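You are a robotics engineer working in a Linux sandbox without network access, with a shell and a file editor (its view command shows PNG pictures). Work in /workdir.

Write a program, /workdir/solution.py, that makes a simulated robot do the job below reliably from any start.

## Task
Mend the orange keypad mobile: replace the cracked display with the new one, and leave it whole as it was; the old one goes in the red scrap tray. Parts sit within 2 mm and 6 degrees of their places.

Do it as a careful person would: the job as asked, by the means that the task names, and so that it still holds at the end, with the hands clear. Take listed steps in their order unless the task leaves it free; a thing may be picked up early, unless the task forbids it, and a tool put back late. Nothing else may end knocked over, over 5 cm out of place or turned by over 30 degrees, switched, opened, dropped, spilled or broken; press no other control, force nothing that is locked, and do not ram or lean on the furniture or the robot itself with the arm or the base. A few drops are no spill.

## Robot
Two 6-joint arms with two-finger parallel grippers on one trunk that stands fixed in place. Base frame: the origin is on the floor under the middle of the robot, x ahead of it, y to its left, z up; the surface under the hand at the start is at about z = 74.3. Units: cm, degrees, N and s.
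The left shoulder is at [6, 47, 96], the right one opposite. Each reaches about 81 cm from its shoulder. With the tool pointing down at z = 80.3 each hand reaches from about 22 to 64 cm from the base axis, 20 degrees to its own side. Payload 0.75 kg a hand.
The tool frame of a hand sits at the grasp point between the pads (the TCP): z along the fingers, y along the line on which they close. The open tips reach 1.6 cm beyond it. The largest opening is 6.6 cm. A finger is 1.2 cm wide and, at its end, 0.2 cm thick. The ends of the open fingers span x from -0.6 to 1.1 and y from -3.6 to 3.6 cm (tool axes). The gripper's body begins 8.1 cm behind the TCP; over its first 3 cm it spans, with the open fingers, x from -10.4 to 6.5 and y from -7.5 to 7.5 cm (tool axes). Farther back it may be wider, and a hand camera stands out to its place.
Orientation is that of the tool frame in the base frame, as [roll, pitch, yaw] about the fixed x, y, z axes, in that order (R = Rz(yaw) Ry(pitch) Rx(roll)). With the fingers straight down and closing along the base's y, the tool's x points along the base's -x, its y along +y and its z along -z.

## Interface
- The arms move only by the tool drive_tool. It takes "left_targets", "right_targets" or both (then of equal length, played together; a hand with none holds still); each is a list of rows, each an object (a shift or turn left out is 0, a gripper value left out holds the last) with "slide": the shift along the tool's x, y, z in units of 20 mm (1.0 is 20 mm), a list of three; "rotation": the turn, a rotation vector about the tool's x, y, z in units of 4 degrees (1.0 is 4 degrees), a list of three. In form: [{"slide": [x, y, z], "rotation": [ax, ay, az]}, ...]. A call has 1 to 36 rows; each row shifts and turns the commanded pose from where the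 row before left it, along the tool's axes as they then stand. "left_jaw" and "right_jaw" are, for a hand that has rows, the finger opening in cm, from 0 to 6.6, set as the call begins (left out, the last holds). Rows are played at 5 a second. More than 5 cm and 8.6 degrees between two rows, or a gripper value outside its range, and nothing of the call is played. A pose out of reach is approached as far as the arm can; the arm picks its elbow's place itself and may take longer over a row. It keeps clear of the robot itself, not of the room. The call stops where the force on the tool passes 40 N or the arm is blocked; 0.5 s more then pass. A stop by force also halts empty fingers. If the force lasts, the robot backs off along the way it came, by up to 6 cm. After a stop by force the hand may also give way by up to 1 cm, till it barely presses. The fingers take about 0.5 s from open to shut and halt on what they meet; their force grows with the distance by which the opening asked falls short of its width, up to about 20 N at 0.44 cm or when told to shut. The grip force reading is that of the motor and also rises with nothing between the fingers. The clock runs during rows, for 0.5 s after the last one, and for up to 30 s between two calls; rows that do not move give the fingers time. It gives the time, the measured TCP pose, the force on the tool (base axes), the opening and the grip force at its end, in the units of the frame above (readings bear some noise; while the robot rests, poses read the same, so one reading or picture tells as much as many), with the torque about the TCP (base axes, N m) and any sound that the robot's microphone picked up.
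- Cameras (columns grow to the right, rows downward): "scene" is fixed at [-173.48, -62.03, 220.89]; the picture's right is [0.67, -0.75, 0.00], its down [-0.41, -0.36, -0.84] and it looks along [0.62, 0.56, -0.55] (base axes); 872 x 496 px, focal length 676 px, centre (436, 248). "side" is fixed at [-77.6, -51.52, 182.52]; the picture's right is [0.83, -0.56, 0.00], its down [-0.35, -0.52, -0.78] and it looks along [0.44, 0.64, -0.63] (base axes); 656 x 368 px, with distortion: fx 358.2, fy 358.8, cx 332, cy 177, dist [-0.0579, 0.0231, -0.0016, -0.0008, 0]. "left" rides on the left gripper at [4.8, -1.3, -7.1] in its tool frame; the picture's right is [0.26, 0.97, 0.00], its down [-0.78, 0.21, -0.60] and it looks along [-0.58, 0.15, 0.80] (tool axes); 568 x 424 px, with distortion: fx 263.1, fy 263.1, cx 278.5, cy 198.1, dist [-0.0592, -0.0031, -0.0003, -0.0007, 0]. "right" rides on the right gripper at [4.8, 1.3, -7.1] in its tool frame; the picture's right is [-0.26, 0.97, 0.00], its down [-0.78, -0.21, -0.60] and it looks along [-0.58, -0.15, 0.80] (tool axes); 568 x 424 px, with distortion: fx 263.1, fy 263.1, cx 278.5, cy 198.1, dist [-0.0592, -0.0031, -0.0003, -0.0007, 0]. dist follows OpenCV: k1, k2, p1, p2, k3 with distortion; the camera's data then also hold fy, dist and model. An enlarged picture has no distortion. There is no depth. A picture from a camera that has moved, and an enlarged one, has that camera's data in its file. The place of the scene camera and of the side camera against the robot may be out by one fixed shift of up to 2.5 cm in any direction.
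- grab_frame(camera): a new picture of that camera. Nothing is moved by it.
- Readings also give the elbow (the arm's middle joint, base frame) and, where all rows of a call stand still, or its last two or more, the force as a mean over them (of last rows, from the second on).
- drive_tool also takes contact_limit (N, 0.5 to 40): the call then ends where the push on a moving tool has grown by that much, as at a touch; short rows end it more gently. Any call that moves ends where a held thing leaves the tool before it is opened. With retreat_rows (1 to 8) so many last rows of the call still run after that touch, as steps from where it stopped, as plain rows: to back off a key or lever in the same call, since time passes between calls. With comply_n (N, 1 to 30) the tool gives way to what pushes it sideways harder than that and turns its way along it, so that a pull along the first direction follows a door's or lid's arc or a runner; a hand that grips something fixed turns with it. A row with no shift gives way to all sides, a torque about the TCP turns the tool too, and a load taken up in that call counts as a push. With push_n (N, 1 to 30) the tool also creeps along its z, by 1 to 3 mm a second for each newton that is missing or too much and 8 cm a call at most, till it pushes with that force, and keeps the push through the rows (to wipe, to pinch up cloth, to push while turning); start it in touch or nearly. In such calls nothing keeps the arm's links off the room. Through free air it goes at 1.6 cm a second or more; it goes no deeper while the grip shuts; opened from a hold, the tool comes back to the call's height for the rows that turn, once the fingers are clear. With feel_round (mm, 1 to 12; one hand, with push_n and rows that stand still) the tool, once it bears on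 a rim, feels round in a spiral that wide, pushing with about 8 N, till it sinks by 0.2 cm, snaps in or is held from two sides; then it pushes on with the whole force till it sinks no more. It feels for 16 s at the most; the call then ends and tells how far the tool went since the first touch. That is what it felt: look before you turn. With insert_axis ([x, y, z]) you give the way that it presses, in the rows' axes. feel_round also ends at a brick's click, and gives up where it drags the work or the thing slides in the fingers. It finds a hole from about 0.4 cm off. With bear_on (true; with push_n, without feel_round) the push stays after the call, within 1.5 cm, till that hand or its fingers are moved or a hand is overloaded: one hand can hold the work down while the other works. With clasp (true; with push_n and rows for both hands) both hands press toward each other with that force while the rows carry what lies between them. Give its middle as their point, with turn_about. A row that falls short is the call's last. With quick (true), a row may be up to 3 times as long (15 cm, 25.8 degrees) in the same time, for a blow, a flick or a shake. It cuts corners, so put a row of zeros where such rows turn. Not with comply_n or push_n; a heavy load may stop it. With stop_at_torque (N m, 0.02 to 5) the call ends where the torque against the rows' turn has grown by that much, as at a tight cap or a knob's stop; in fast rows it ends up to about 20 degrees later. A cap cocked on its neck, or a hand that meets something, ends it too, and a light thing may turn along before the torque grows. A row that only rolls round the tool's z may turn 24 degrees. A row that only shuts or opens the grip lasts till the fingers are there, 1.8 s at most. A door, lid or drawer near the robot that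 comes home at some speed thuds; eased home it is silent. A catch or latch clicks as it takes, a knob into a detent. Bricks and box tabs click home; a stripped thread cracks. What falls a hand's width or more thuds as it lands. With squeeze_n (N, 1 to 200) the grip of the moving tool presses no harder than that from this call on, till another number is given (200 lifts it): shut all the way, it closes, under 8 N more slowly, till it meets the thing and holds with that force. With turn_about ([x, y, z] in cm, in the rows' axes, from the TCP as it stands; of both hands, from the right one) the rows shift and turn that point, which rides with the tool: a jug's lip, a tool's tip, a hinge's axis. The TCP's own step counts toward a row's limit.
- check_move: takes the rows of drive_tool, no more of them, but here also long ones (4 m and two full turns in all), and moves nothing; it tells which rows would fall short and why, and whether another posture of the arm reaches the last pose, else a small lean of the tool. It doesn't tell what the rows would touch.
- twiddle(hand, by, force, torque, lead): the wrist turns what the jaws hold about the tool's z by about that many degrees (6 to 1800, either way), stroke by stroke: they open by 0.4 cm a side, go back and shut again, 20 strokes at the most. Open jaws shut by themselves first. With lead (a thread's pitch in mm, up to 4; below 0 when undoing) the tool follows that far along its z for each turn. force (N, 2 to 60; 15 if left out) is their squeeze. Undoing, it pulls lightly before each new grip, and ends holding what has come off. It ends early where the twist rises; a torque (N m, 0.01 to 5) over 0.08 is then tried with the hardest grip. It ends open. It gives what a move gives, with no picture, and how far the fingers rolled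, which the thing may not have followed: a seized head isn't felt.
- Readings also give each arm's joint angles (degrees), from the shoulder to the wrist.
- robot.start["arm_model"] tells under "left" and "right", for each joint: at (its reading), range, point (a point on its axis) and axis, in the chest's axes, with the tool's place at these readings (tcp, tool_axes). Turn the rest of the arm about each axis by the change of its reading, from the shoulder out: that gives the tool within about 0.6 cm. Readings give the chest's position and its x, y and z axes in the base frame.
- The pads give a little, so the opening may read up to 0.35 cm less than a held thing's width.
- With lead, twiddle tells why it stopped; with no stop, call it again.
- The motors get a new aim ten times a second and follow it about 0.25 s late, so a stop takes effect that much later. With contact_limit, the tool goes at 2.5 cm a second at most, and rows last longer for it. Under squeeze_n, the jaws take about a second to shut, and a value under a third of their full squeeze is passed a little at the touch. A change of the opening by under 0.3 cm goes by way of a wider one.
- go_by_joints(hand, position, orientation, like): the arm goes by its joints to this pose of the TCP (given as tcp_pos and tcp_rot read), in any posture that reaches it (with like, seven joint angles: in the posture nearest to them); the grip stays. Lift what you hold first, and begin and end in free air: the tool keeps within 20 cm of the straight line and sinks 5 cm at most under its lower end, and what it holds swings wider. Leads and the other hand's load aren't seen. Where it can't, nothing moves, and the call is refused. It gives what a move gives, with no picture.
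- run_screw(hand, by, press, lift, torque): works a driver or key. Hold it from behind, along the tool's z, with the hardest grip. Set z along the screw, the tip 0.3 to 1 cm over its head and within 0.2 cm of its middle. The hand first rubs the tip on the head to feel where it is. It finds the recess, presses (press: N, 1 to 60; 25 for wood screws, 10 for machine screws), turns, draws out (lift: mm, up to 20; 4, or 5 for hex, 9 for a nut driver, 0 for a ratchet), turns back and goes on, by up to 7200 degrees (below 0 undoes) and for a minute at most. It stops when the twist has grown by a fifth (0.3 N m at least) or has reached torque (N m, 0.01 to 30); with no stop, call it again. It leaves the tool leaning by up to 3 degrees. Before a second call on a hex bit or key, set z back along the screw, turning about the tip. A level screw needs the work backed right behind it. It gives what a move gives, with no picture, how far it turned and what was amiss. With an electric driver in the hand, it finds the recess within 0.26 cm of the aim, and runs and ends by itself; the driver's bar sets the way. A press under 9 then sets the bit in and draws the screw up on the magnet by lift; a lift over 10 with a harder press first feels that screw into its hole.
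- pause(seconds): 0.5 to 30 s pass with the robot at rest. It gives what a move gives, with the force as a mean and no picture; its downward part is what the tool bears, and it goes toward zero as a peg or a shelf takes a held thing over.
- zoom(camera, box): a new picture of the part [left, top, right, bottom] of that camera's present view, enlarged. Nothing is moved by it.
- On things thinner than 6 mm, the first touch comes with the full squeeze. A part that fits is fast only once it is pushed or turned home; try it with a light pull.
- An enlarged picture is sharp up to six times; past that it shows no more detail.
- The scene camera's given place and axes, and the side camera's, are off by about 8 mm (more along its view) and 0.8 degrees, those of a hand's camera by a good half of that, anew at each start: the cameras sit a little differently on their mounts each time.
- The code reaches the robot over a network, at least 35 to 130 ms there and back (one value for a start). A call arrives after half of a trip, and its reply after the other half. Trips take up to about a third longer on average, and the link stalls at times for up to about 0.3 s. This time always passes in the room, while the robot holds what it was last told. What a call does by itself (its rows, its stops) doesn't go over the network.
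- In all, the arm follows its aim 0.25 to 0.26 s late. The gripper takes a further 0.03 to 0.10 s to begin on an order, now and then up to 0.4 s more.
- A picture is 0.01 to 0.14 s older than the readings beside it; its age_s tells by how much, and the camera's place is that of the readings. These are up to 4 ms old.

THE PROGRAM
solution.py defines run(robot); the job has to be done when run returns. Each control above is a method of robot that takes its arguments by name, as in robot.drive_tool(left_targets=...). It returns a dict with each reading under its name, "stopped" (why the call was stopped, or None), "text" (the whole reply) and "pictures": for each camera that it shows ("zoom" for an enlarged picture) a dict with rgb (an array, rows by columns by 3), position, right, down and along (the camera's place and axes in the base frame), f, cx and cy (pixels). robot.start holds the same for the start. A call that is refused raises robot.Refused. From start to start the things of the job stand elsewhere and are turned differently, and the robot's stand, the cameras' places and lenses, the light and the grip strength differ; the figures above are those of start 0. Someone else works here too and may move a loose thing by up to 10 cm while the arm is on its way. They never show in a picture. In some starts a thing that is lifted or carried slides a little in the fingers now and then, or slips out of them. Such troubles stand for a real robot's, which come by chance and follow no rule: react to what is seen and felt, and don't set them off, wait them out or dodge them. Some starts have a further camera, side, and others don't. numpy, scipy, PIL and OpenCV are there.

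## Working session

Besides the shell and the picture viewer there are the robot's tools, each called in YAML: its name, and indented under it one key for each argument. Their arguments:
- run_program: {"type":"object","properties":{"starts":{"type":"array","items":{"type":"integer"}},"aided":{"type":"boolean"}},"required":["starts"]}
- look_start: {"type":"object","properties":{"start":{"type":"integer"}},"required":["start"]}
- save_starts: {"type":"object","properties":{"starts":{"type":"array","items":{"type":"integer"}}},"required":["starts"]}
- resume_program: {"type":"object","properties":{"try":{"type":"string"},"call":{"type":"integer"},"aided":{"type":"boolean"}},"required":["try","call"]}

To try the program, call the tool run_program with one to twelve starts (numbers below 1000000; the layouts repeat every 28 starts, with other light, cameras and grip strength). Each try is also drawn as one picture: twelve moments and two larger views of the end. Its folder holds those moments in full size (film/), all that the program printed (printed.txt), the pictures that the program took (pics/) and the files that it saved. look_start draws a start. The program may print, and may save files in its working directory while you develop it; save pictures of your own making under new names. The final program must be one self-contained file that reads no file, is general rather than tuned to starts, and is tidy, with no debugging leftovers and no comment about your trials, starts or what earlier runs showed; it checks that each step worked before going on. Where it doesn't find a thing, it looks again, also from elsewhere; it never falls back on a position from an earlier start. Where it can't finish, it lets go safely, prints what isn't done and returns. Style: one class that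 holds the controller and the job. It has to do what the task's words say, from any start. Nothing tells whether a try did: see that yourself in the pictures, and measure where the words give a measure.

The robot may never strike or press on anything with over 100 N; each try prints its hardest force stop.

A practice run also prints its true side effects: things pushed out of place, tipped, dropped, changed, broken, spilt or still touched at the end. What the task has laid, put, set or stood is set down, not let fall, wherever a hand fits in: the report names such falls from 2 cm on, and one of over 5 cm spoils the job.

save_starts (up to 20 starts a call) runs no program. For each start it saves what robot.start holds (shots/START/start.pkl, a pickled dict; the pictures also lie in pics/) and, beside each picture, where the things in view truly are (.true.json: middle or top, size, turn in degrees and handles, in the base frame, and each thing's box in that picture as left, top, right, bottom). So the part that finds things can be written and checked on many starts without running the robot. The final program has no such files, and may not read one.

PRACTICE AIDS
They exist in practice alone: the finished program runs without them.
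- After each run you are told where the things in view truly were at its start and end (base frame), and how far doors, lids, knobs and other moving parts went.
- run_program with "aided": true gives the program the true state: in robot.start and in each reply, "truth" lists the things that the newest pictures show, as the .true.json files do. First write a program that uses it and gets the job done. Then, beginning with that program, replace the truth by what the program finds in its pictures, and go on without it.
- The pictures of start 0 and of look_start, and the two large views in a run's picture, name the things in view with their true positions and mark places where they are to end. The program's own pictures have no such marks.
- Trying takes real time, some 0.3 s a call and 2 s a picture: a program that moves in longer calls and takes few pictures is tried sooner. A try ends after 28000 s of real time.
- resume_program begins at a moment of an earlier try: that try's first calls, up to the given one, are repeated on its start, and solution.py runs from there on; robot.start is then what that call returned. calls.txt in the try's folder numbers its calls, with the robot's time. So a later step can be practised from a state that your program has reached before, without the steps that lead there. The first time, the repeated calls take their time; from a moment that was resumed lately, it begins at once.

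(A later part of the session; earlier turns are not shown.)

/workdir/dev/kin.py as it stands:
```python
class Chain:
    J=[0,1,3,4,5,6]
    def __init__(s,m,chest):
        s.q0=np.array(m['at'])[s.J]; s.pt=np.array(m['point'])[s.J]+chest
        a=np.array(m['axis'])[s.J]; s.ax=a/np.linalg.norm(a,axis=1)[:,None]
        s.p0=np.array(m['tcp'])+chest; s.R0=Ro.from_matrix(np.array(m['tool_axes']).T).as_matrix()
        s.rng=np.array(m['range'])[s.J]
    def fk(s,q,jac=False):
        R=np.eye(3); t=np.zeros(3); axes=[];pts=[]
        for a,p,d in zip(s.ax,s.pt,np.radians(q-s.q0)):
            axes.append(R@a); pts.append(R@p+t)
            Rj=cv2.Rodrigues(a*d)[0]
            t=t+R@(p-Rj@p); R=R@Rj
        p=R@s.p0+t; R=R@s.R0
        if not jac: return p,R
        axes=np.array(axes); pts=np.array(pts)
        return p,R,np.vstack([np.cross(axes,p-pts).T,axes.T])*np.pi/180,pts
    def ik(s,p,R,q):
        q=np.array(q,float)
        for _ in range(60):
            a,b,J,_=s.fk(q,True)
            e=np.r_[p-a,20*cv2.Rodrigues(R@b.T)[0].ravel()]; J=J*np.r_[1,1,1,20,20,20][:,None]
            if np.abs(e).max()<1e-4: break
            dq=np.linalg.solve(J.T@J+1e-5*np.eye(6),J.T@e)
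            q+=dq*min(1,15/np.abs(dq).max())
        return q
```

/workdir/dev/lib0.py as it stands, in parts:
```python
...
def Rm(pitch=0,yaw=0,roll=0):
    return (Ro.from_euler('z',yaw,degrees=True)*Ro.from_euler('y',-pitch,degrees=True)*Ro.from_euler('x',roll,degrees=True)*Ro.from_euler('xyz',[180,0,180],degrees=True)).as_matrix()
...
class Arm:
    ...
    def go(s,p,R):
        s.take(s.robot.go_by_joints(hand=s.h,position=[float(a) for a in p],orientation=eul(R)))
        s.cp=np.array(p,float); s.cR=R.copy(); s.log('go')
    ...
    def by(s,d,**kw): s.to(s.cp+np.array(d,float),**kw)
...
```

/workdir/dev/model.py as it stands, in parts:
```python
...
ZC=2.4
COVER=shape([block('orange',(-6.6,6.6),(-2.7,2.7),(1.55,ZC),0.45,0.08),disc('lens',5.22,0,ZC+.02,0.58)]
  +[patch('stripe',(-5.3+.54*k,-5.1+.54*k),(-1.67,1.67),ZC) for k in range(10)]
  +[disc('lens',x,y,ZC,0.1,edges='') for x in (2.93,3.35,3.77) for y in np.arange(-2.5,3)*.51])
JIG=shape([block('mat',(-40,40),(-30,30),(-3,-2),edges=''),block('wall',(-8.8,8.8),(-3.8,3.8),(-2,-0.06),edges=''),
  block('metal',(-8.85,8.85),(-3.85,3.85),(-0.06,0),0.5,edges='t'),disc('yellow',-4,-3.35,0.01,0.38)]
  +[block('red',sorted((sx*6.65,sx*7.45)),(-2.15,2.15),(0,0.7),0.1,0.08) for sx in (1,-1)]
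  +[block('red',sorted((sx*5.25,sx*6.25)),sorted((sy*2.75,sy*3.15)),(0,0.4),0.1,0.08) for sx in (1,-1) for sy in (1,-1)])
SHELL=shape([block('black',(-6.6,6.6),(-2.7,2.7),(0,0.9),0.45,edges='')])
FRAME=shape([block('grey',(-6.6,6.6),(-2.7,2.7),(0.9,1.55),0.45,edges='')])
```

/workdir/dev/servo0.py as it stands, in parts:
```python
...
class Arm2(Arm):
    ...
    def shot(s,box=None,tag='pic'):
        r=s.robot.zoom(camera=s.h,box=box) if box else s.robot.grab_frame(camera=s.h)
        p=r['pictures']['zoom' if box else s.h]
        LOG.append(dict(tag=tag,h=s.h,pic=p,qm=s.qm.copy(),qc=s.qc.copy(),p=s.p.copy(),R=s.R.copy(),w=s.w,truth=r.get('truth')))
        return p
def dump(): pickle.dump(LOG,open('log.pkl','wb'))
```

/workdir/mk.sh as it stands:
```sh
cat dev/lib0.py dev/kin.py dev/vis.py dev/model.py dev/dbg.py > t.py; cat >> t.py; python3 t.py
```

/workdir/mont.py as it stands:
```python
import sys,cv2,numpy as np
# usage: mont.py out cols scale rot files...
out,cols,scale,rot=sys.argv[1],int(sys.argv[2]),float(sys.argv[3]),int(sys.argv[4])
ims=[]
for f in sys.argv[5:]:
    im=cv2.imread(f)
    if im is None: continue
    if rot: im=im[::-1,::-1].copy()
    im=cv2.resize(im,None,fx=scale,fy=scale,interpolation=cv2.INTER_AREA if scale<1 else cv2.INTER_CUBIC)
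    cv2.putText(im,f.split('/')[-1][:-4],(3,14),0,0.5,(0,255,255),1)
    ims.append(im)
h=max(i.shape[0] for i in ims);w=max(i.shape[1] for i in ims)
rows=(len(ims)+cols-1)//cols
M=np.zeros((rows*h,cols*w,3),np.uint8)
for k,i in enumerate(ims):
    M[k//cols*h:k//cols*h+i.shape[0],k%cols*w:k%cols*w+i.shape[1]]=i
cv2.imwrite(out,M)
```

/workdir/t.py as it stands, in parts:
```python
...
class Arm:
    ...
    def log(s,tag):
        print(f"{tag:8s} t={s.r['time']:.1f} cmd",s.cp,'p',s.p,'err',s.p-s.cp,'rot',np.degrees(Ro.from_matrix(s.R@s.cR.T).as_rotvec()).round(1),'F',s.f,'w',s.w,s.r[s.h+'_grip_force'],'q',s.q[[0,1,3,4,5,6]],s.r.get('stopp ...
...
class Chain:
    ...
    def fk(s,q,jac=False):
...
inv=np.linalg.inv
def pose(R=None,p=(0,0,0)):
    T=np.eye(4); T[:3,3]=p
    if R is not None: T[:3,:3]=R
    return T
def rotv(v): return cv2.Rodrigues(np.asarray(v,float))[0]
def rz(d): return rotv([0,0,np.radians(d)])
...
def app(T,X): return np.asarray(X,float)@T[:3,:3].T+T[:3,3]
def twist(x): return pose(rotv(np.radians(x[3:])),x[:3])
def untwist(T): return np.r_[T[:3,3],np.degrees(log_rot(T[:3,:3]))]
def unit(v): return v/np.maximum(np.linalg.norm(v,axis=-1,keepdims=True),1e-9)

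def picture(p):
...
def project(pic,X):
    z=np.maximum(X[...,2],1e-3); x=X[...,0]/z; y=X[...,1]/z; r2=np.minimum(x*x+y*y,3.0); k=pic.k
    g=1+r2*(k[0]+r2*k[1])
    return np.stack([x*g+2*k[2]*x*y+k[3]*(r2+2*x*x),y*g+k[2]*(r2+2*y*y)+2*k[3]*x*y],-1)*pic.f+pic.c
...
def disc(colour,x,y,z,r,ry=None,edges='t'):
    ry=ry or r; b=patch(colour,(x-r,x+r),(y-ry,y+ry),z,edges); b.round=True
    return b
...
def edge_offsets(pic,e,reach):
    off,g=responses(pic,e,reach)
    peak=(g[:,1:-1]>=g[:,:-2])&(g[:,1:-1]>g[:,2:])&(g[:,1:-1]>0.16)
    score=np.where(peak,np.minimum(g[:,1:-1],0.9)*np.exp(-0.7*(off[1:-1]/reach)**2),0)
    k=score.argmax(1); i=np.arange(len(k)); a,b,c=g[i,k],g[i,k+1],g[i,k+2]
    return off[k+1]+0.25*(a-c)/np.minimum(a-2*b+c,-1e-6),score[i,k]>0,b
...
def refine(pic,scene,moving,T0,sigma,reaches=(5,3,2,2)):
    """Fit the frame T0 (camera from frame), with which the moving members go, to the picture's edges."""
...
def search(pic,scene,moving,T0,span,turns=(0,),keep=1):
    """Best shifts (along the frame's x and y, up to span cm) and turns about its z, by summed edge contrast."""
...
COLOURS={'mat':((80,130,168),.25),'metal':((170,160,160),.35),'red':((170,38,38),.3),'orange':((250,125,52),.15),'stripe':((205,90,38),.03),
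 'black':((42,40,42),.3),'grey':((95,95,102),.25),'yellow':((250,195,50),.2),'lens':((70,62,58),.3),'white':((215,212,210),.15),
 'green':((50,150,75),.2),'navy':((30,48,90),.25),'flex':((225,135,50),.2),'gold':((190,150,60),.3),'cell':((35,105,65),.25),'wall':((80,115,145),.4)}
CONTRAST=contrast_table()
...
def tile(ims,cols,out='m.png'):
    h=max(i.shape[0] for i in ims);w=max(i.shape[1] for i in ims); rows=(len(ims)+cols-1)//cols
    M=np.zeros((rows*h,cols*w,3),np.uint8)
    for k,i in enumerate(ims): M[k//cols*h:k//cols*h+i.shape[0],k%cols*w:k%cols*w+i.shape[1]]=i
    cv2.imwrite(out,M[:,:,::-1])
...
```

```bash
cd /workdir; python3 - <<'E'
s=open('dev/model.py').read()
s=s.replace("disc('lens',5.22,0,ZC+.02,0.58)","disc('lens',5.2,0,ZC+.02,0.55)").replace("(-5.3+.54*k,-5.1+.54*k),(-1.67,1.67),ZC)","(-5.29+.54*k,-5.07+.54*k),(-1.66,1.66),ZC+.01)")
s=s.replace("(-8.85,8.85),(-3.85,3.85)","(-8.8,8.8),(-3.8,3.8)").replace("(-8.8,8.8),(-3.8,3.8),(-2,","(-8.79,8.79),(-3.79,3.79),(-2,").replace("-4,-3.35,0.01,0.38","-4,-3.3,0.04,0.39")
s=s.replace("sx*5.25,sx*6.25","sx*5.2,sx*6.2").replace("sy*2.75,sy*3.15)),(0,0.4)","sy*2.7,sy*3.2)),(0,0.45)").replace("(-2.15,2.15)","(-2.2,2.2)")
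open('dev/model.py','w').write(s)
E
sh mk.sh <<'E'
W=pose(rz(-90),[45,4,76.3]); fits=pickle.load(open('fits7.pkl','rb')); data={}
for run in ('007_start0','007_start1'):
  LOG=pickle.load(open(f'runs/{run}/log.pkl','rb'))
  P=[l for l in LOG if 'pic' in l]; D=[]
  for i,l in enumerate(P):
    pic=picture(l['pic'])
    T=fits[run,i] if (run,i) in fits else inv(pic.given)@Wl
    sc=lambda T:[(JIG,T),(COVER,T),(SHELL,T),(FRAME,T)]
    if (run,i) not in fits: T=search(pic,sc(T),[0,1],T,.3,(0,))[0]
    f=refine(pic,sc(T),[0,1],T,[1,1,1,3,3,3],(4,3,2,2)); Wl=pic.given@f.T
    M=inv(pose(l['R'],l['p']))@pic.given
    D.append((l['qm'],f.T,f.cov,M,l['qc']))
    if i<20 and run[-1]=='0': print(i,untwist(inv(W)@Wl),round(f.share,2),np.sqrt(np.diag(f.cov)),M[:3,3],(l['qc']-l['qm']).round(1))
  data[run]=D
pickle.dump(data,open('d7.pkl','wb'))
E
sh mk.sh <<'E'
W=pose(rz(-90),[45,4,76.3]); data=pickle.load(open('d7.pkl','rb'))
for run,D in data.items():
    st=pickle.load(open(f'shots/{run[-1]}/start.pkl','rb'))
    C=Chain(st['arm_model']['left'],np.array([0,0,96.]))
    M=D[0][3]
    def res(x,full=False):
        out=[]
        for q,T,cov,_,_ in D:
            p,R=C.fk(q+x[:6]); Tp=inv(pose(R,p)@M@twist(x[6:12]))@W@twist(x[12:18])
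            out.append(untwist(inv(T)@Tp))
        out=np.array(out)
        if full: return out
        return np.r_[(out/[.05,.05,.05,.2,.2,.2]).ravel(),x[:6]/3,x[6:12]/[.5,.5,.5,.5,.5,.5],x[12:18]/[.03,.03,.03,.03,.03,.03]]
    r=least_squares(res,np.zeros(18),loss='soft_l1'); print(r.x); print(res(r.x,True).round(2))
E
```

```text
0 [-0.891  0.13  -0.357  0.006  3.404 -0.665] 0.92 [0.029 0.015 0.055 0.344 0.267 0.157] [ 4.827 -1.218 -7.026] [-0.1 -0.1 -1.4  0.1  0.1 -0.2]
1 [-0.649  0.109 -0.479 -0.174  1.659 -0.973] 0.95 [0.022 0.01  0.029 0.259 0.247 0.112] [ 4.878 -1.216 -6.98 ] [-0.2 -0.3  0.4  0.1 -0.8  0.1]
2 [-0.543  0.119 -0.422 -0.119  1.777 -0.954] 1.0 [0.011 0.005 0.012 0.174 0.13  0.065] [ 4.823 -1.196 -7.009] [ 0.2 -2.  -0.6 -0.1  0.2  0.1]
3 [-0.562  0.119 -0.441 -0.184  1.775 -1.008] 1.0 [0.011 0.006 0.012 0.187 0.14  0.068] [ 4.845 -1.197 -6.977] [-0.  -0.3 -1.   0.1  0.4  0.3]
4 [-0.55   0.095 -0.433 -0.157  1.713 -0.937] 0.94 [0.011 0.006 0.012 0.182 0.138 0.066] [ 4.845 -1.229 -7.027] [-0.2 -0.2 -1.1 -0.2  0.5 -0.2]
5 [-0.527  0.088 -0.441 -0.133  1.649 -0.99 ] 0.92 [0.011 0.005 0.011 0.166 0.13  0.064] [ 4.85  -1.236 -6.975] [-0.1 -2.3 -0.1  0.3 -0.4 -0.5]
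6 [-0.559  0.114 -0.407 -0.166  1.76  -0.938] 0.93 [0.012 0.005 0.014 0.168 0.153 0.072] [ 4.825 -1.221 -6.995] [ 0.3 -0.  -1.6 -0.   0.3  0.3]
7 [-0.513  0.088 -0.433 -0.248  1.685 -0.959] 1.0 [0.011 0.007 0.012 0.195 0.142 0.067] [ 4.819 -1.21  -6.978] [ 0.2  0.  -1.7 -0.   0.6  0.1]
8 [-0.544  0.098 -0.438 -0.186  1.722 -0.988] 1.0 [0.01  0.006 0.011 0.182 0.135 0.067] [ 4.857 -1.221 -6.996] [ 0.2  0.1 -1.8 -0.4  0.6  0.3]
9 [-0.535  0.1   -0.433 -0.174  1.704 -0.986] 1.0 [0.011 0.006 0.012 0.189 0.14  0.068] [ 4.815 -1.227 -7.008] [ 0.2 -1.  -1.1  0.1  0.8  0.1]
10 [-0.558  0.121 -0.423 -0.15   1.746 -0.938] 0.9 [0.012 0.006 0.014 0.174 0.142 0.069] [ 4.827 -1.219 -7.026] [ 0.2 -2.8  0.3  0.2 -0.3 -0.2]
11 [-0.566  0.101 -0.427 -0.099  1.766 -0.949] 0.96 [0.013 0.005 0.015 0.162 0.157 0.071] [ 4.854 -1.216 -6.995] [-0.1 -2.7  0.7  0.1 -0.7 -0.1]
12 [-0.525  0.104 -0.445 -0.172  1.726 -0.954] 0.96 [0.011 0.005 0.012 0.176 0.134 0.066] [ 4.819 -1.231 -6.984] [ 0.3 -2.7  0.6 -0.  -0.6 -0. ]
13 [-0.539  0.115 -0.436 -0.181  1.706 -0.959] 0.93 [0.011 0.006 0.012 0.179 0.137 0.067] [ 4.811 -1.196 -7.007] [ 0.1 -1.7 -0.3  0.3 -0.1 -0.1]
14 [-0.533  0.121 -0.468 -0.229  1.707 -0.943] 0.97 [0.012 0.006 0.012 0.188 0.145 0.067] [ 4.817 -1.187 -6.979] [-0.2 -0.2 -1.4  0.2  0.6  0.1]
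15 [-0.537  0.123 -0.423 -0.211  1.69  -0.955] 1.0 [0.011 0.006 0.013 0.192 0.145 0.069] [ 4.816 -1.205 -7.02 ] [ 0.1 -1.3 -0.8  0.1 -0.   0. ]
16 [-0.555  0.1   -0.422 -0.294  1.704 -0.976] 0.95 [0.016 0.01  0.018 0.284 0.185 0.104] [ 4.828 -1.202 -7.017] [ 0.1 -1.3 -0.8  0.1  0.1  0. ]
17 [-0.556  0.109 -0.4   -0.347  1.704 -0.969] 0.88 [0.016 0.01  0.018 0.288 0.192 0.118] [ 4.832 -1.192 -7.039] [ 0.  -1.3 -0.7  0.1 -0.  -0. ]
18 [-0.546  0.118 -0.399 -0.356  1.651 -0.966] 0.88 [0.017 0.009 0.019 0.282 0.214 0.116] [ 4.823 -1.202 -7.036] [ 0.1 -1.3 -0.6  0.1 -0.1 -0. ]
19 [-0.533  0.121 -0.403 -0.257  1.349 -0.978] 0.84 [0.025 0.01  0.019 0.293 0.407 0.103] [ 4.835 -1.202 -7.029] [ 0.1 -1.3 -0.5  0.2 -0.1 -0. ]
[-0.095 -0.779  1.077  1.081 -1.595  0.269 -0.128  0.078  0.037 -0.231 -0.119 -0.083  0.027  0.033  0.005 -0.017  0.006 -0.003]
[[ 0.08  0.01 -0.03 -0.07 -1.54 -0.19]
 [-0.05  0.02  0.02  0.07  0.15  0.07]
 [ 0.01  0.01  0.01 -0.03 -0.06  0.  ]
 [ 0.01  0.   -0.02  0.   -0.03  0.03]
 [-0.03 -0.01  0.02 -0.01  0.06 -0.06]
 [ 0.01 -0.   -0.    0.04 -0.12 -0.04]
 [-0.02 -0.01 -0.03  0.02  0.04 -0.06]
 [ 0.    0.01 -0.02  0.02  0.    0.01]
 [-0.01 -0.01 -0.    0.    0.01 -0.07]
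 [ 0.01  0.    0.02  0.05 -0.02 -0.01]
 [-0.01 -0.02  0.03 -0.   -0.03 -0.08]
 [-0.02 -0.01 -0.01 -0.09 -0.04 -0.06]
 [-0.01 -0.01  0.    0.03  0.02 -0.04]
 [-0.    0.    0.01 -0.01  0.08 -0.01]
 [-0.   -0.01  0.01 -0.01  0.05 -0.05]
 [-0.    0.    0.02  0.08  0.04 -0.01]
 [-0.01  0.01  0.    0.1   0.09 -0.02]
 [-0.02  0.02  0.01  0.19  0.06 -0.01]
 [-0.01  0.01  0.01  0.23  0.08 -0.01]
 [-0.03  0.01  0.01  0.14  0.37  0.  ]
 [-0.03  0.01 -0.02  0.08 -0.04  0.16]
 [ 0.01 -0.01  0.02 -0.06 -0.19  0.14]
 [ 0.01 -0.06 -0.01  0.18 -0.24  0.09]
 [-0.02 -0.03 -0.04 -0.01 -0.3   0.13]
 [ 0.06  0.02  0.01  0.06 -0.09  0.27]
 [ 0.05  0.09  0.08 -0.06 -0.01 -0.11]
 [ 0.01 -0.1  -0.03 -0.37  0.05  0.05]
 [-0.   -0.11 -0.07  0.15 -0.04  0.15]]
[-0.234  0.262  0.37   0.517 -0.479 -4.059 -0.007  0.24  -1.302 -0.007  0.081  0.15   0.025  0.012  0.008 -0.007  0.023  0.005]
[[ 0.47  0.    0.02  0.1   0.02  0.03]
 [-0.04  0.04 -0.14  0.2  -0.17  0.13]
 [-0.02 -0.01  0.02 -0.02 -0.03  0.03]
 [-0.05 -0.02  0.01 -0.06  0.18 -0.02]
 [-0.04 -0.03  0.01 -0.03 -0.05 -0.03]
 [ 0.   -0.01  0.   -0.03 -0.08 -0.05]
 [-0.05  0.01  0.01  0.02 -0.13 -0.02]
 [-0.02  0.01  0.02 -0.08  0.07 -0.03]
 [-0.03  0.02  0.   -0.03  0.08 -0.1 ]
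 [-0.05 -0.    0.01 -0.06  0.09 -0.1 ]
 [-0.03 -0.02  0.   -0.03 -0.15 -0.  ]
 [-0.01 -0.01 -0.   -0.   -0.09 -0.05]
 [-0.02 -0.    0.02  0.03 -0.01 -0.05]
 [-0.04 -0.05 -0.09 -0.13  0.03 -0.01]
 [-0.02  0.    0.02 -0.07 -0.05 -0.07]
 [-0.02  0.02  0.03 -0.01  0.03 -0.01]
 [-0.02 -0.01  0.   -0.01  0.1  -0.03]
 [-0.02  0.03  0.02  0.05  0.2  -0.01]
 [-0.04  0.01  0.01  0.02  0.27 -0.04]
 [-0.04  0.01  0.01  0.12  0.21  0.01]
 [ 0.01 -0.08 -0.1  -0.04 -0.19 -0.06]
 [ 0.09 -0.02 -0.09 -0.17 -0.13 -0.12]
 [ 0.07  0.36 -0.01  0.46 -0.1   0.16]
 [ 0.27  0.18 -0.11 -0.56 -0.26  0.02]
 [ 0.12  0.66  0.12  0.38 -0.22  0.28]
 [ 0.71 -0.01  0.13  0.03 -0.36 -0.17]
 [ 0.12 -0.1  -0.16  0.4  -0.29  0.23]
 [ 0.25 -0.16 -0.1   0.25 -0.21  0.02]]
```

```bash
cd /workdir; cat > dev/e5.py <<'E'
def run(robot):
    L=Arm2(robot,'left'); R=Arm2(robot,'right')
    try:
        L.go([36,14,86],Rm(-25,0)); R.go([40,-25,90],Rm(0,0))
        for w in (6.6,4.5,2.5,1.0):
            L.by([0,0,0],jaw=w,still=3); L.shot(); L.shot([150,60,420,260])
        L.by([0,0,0],jaw=0,still=3); L.shot([220,100,340,190])
        # each hand looks at the other's fingers
        L.go([38,4,92],Rm(0,0)); L.by([0,0,0],jaw=3,still=3)
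        R.go([38,-5,95],Rm(50,90)); p=R.shot(); R.shot([130,0,430,224])
        L.go([38,4,92],Rm(0,90)); p=R.shot(); R.shot([130,0,430,224])
    finally: dump()
E
cat dev/lib0.py dev/kin.py dev/servo0.py dev/e5.py > solution.py
```

```text
(no output)
```

run_program:
  starts: [0]
  aided: true

```text
start 0: the program ran to its end; ended at 18 s after 24 calls; force stops 0; side effects: none; picture: runs/010_start0/film.png
truly, at the start (base frame, cm): new display middle [51.1, -11.9, 75.1], turned -89.0 degrees; front shell middle [45.0, 4.0, 76.9], turned -90.0 degrees; grey middle frame middle [45.0, 4.0, 77.3], turned -90.0 degrees; orange back cover middle [45.0, 4.0, 78.2], turned -90.0 degrees; red scrap tray top [38.8, -16.1, 74.7], turned 89.0 degrees; red scrap tray middle [38.8, -16.1, 75.5], turned 89.0 degrees; white spray pump middle [28.5, -34.3, 78.7], turned -90.0 degrees; yellow cloth middle [46.0, -37.5, 75.5]; phone repair leaflet middle [71.2, -4.8, 87.3], turned -91.0 degrees
truly, at the end (base frame, cm): new display middle [51.1, -11.9, 75.1], turned -89.0 degrees; front shell middle [45.0, 4.0, 76.9], turned -90.0 degrees; grey middle frame middle [45.0, 4.0, 77.3], turned -90.0 degrees; orange back cover middle [45.0, 4.0, 78.2], turned -90.0 degrees; red scrap tray top [38.8, -16.1, 74.7], turned 89.0 degrees; red scrap tray middle [38.8, -16.1, 75.5], turned 89.0 degrees; white spray pump middle [28.5, -34.3, 78.7], turned -90.0 degrees; phone repair leaflet middle [71.2, -4.8, 87.3], turned -91.0 degrees; yellow cloth middle [46.0, -37.5, 75.5]
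```

```bash
cd /workdir; P=runs/010_start0/pics; python3 mont.py m.png 3 1 0 $(ls $P/*.png | grep -v 000_ | sed -n '1,2p;4p;5,6p;9p;11,13p')
```

```text
(no output)
```

View /workdir/m.png

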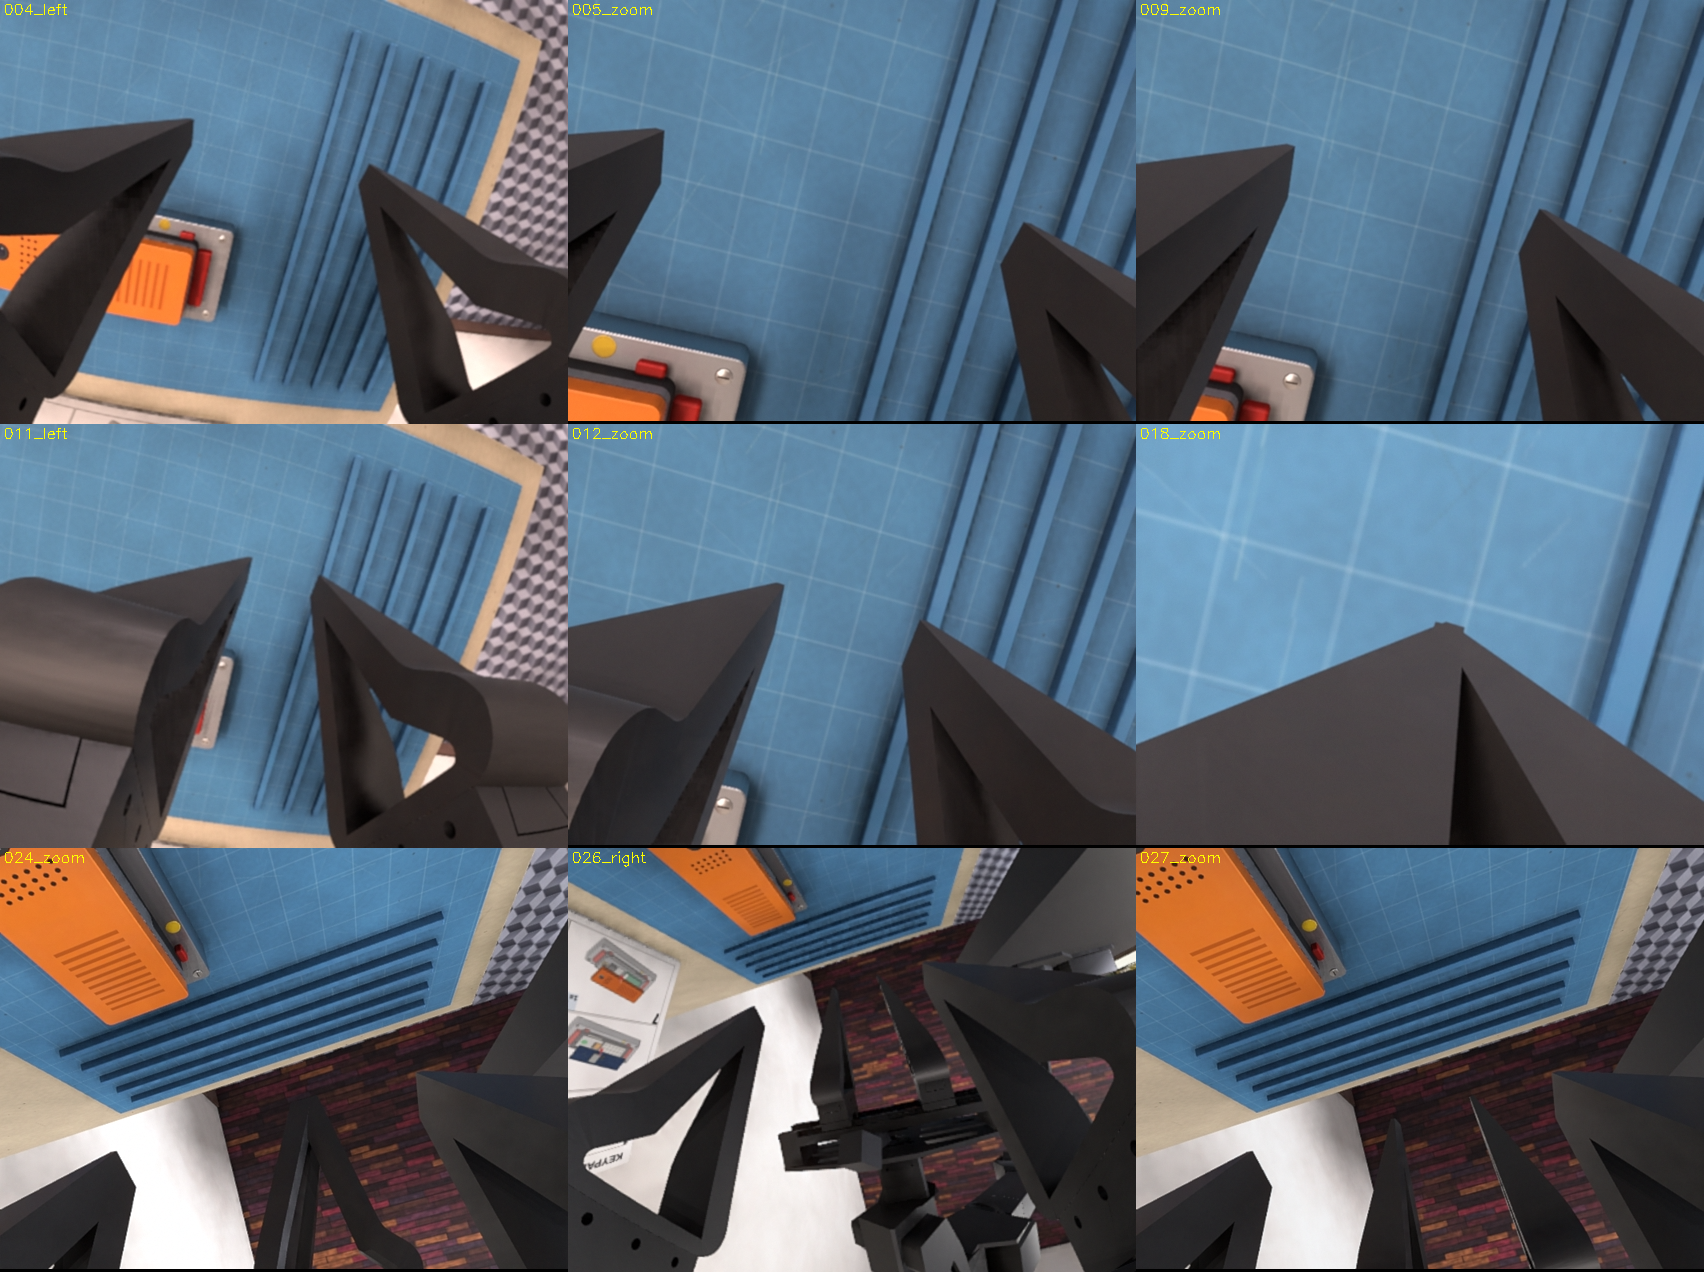

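```bash
cd /workdir; sh mk.sh <<'E'
LOG=pickle.load(open(f'runs/010_start0/log.pkl','rb'))
P=[l for l in LOG if 'pic' in l][:8]
obs=[]
for l in P[1::2][:3]:
    pic=picture(l['pic']); M=inv(pose(l['R'],l['p']))@pic.given
    m=((pic.rgb[...,2]<105)&(pic.rgb[...,2]<pic.rgb[...,0]*1.55)).astype(np.uint8)
    cs=sorted(cv2.findContours(m,cv2.RETR_EXTERNAL,cv2.CHAIN_APPROX_NONE)[0],key=cv2.contourArea)[-2:]
    print(l['w'],M[:3,3])
    for c in cs: print(cv2.approxPolyDP(c,1.2,True).reshape(-1,2).tolist())
    for s in (1,-1): print(s,project(pic,app(inv(M),np.array([[.6,s*l['w']/2,1.6],[-.6,s*l['w']/2,1.6]]))).round(1).tolist())
E
```

```text
6.61 [ 4.722 -1.273 -7.025]
[[93, 130], [76, 129], [0, 135], [0, 420], [137, 420], [138, 403], [130, 395], [127, 395], [122, 388], [104, 378], [103, 366], [99, 363], [73, 358], [68, 363], [66, 369], [61, 369], [6, 358], [0, 355], [90, 184], [94, 139]]
[[457, 223], [436, 258], [433, 266], [440, 294], [450, 354], [457, 379], [464, 420], [562, 420], [556, 406], [543, 387], [533, 367], [537, 366], [567, 397], [567, 281], [549, 270], [499, 245], [485, 235]]
1 [[448.4, 235.8], [421.4, 285.8]]
-1 [[88.8, 149.3], [84.8, 210.7]]
4.48 [ 4.715 -1.263 -7.034]
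[[405, 210], [399, 219], [385, 249], [384, 259], [407, 420], [506, 420], [498, 400], [485, 378], [486, 374], [493, 380], [525, 420], [567, 420], [567, 302], [542, 286], [497, 262], [483, 252], [473, 248], [431, 224], [419, 215]]
[[155, 146], [144, 145], [0, 164], [0, 420], [140, 420], [138, 407], [135, 406], [130, 400], [126, 399], [122, 392], [118, 391], [104, 381], [104, 373], [102, 369], [83, 365], [79, 362], [105, 298], [149, 198], [156, 152]]
1 [[395.7, 223.4], [371.8, 275.1]]
-1 [[152.4, 164.8], [144.0, 224.1]]
2.49 [ 4.712 -1.253 -7.022]
[[353, 196], [335, 240], [335, 257], [341, 311], [340, 321], [350, 420], [451, 420], [453, 418], [454, 420], [567, 420], [567, 327], [549, 317], [535, 306], [522, 300], [491, 281], [477, 270], [471, 268], [439, 247], [428, 242], [417, 233], [398, 223], [373, 206]]
[[213, 161], [204, 160], [0, 204], [0, 420], [133, 419], [182, 270], [204, 210], [211, 170], [214, 163]]
1 [[343.8, 210.3], [323.0, 263.7]]
-1 [[208.5, 177.9], [196.3, 235.5]]
```

```bash
cd /workdir; sh mk.sh <<'E'
LOG=pickle.load(open(f'runs/010_start0/log.pkl','rb'))
P=[l for l in LOG if 'pic' in l][:8]
def segs(g,w):
    hx,y0,t,ax,ay,bx=g; X=[];T=[]
    for s in (1,-1):
        y=w/2+y0
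        for a,b,n in (((hx,y,1.6),(-hx,y,1.6),8),((hx+3*ax,y+t+3*ay,-1.4),(hx,y+t,1.6),14),((-hx,y,1.6),(-hx-3*bx,y,-1.4),14)):
            a=np.array(a)*[1,s,1];b=np.array(b)*[1,s,1]
            for u in np.linspace(.1,.9,n): X.append(a+(b-a)*u); T.append(unit(b-a)*s)
    return np.array(X),np.array(T)
x=np.array([-.3,0,-.2, .6,0,.12,.3,.2,.0]); pics=[(picture(l['pic']),l) for l in P[:6]]
names=list(COLOURS); w=CONTRAST[0][names.index('mat'),names.index('black')]
def pts(x,pic,l):
    M=inv(pose(l['R'],l['p']))@pic.given; M[:3,3]=np.array([4.72,-1.26,-7.03])+x[:3]
    X,T=segs(x[3:],l['w']); X=app(inv(M),X); T=T@M[:3,:3]; uv=project(pic,X); t=unit(project(pic,X+.01*T)-uv)
    return NS(X=X,uv=uv,t=t,n=np.c_[-t[:,1],t[:,0]],w=np.tile(w,(len(X),1)).astype('f4'))
for reach in (30,20,12,6,3,3):
    O=[]
    for pic,l in pics:
        e=pts(x,pic,l); r,fo,st=edge_offsets(pic,e,reach); fo&=((e.uv>3)&(e.uv<pic.size-4)).all(1); O.append((e.uv+e.n*r[:,None],fo))
    def res(x):
        out=[]
        for (pic,l),(uv,fo) in zip(pics,O):
            e=pts(x,pic,l); out.append(((e.uv-uv)*e.n).sum(1)[fo])
        return np.concatenate(out)
    r=least_squares(lambda x:np.r_[res(x),x[4]*20],x,loss='cauchy',f_scale=max(.4,reach/6)); x=r.x; print(x,np.median(np.abs(res(x))),len(res(x)))
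ims=[]
for pic,l in pics:
    im=pic.raw.copy()
    for p in pts(x,pic,l).uv: cv2.circle(im,tuple(map(int,p.round())),1,(0,255,0),-1)
    ims.append(im)
tile(ims[:3]+ims[5:],2)
E
```

```text
[-0.289 -0.05  -0.311  0.521  0.073  0.104  0.168  0.536  0.172] 0.6297477088643804 427
[-0.28  -0.047 -0.298  0.51   0.07   0.184  0.196  0.445  0.169] 0.698404317717686 420
[-0.293 -0.044 -0.258  0.507  0.061  0.197  0.198  0.444  0.171] 0.6526190130542983 421
[-0.321 -0.04  -0.186  0.497  0.041  0.235  0.2    0.436  0.176] 0.6379478552851514 412
[-0.346 -0.035 -0.143  0.5    0.03   0.201  0.195  0.454  0.179] 0.4505307728593678 368
[-0.348 -0.037 -0.137  0.496  0.026  0.211  0.196  0.453  0.181] 0.43980163867985494 362
```

View /workdir/m.png

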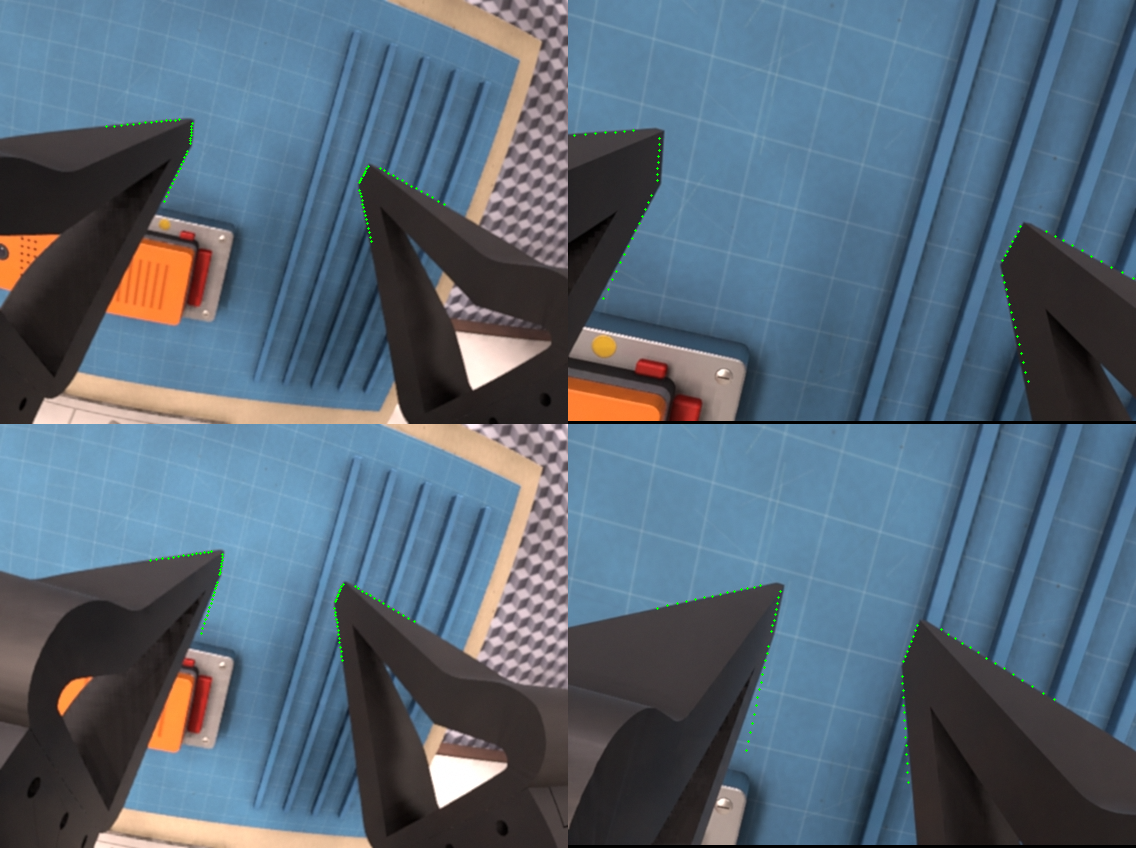

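```bash
cd /workdir; cat > fing.py <<'E'
LOG=pickle.load(open(f'runs/010_start0/log.pkl','rb'))
P=[l for l in LOG if 'pic' in l][:8]
def segs(g,w):
    hx,y0,t,ax,ay,bx,by=g; X=[];T=[]
    for s in (1,-1):
        y=w/2+y0
        for a,b,n in (((hx,y,1.6),(-hx,y,1.6),12),((hx+3*ax,y+t+3*ay,-1.4),(hx,y+t,1.6),14),((-hx,y,1.6),(-hx-3*bx,y+3*by,-1.4),14)):
            a=np.array(a)*[1,s,1];b=np.array(b)*[1,s,1]
            for u in np.linspace(.1,.9,n): X.append(a+(b-a)*u); T.append(unit(b-a)*s)
    return np.array(X),np.array(T)
x=np.array([-.35,-.04,-.14, 0,0,0, .5,0,.2,.19,.45,.18,.05]); pics=[(picture(l['pic']),l) for l in P[:6]]
names=list(COLOURS); w=CONTRAST[0][names.index('mat'),names.index('black')]
def pts(x,pic,l):
    M=inv(pose(l['R'],l['p']))@pic.given; M[:3,3]=np.array([4.72,-1.26,-7.03])+x[:3]; M[:3,:3]=rotv(np.radians(x[3:6]))@M[:3,:3]
    X,T=segs(x[6:],l['w']); X=app(inv(M),X); T=T@M[:3,:3]; uv=project(pic,X); t=unit(project(pic,X+.01*T)-uv)
    return NS(X=X,uv=uv,t=t,n=np.c_[-t[:,1],t[:,0]],w=np.tile(w,(len(X),1)).astype('f4'))
for reach in (12,8,6,3,3):
    O=[]
    for pic,l in pics:
        e=pts(x,pic,l); r,fo,st=edge_offsets(pic,e,reach); fo&=((e.uv>3)&(e.uv<pic.size-4)).all(1); O.append((e.uv+e.n*r[:,None],fo))
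    def res(x):
        out=[]
        for (pic,l),(uv,fo) in zip(pics,O):
            e=pts(x,pic,l); out.append(((e.uv-uv)*e.n).sum(1)[fo])
        return np.concatenate(out)
    r=least_squares(lambda x:np.r_[res(x),x[3:6]*2],x,loss='cauchy',f_scale=max(.4,reach/6)); x=r.x; print(x,np.median(np.abs(res(x))),len(res(x)))
E
sh mk.sh < fing.py
```

```text
[-0.347 -0.016 -0.182  0.412 -0.03  -0.21   0.49   0.01   0.223  0.214  0.407  0.344  0.093] 0.27507748623852935 469
[-0.352 -0.026 -0.178  0.356 -0.019 -0.234  0.492  0.009  0.216  0.211  0.415  0.349  0.095] 0.2883262017539937 469
[-0.354 -0.027 -0.176  0.353 -0.014 -0.235  0.492  0.009  0.214  0.21   0.417  0.349  0.096] 0.27221226279573246 469
[-0.36  -0.028 -0.169  0.347 -0.003 -0.241  0.491  0.005  0.209  0.209  0.421  0.355  0.099] 0.2297289522446913 469
[-0.359 -0.029 -0.169  0.337 -0.005 -0.243  0.491  0.006  0.211  0.21   0.42   0.354  0.099] 0.2283725646622817 469
```

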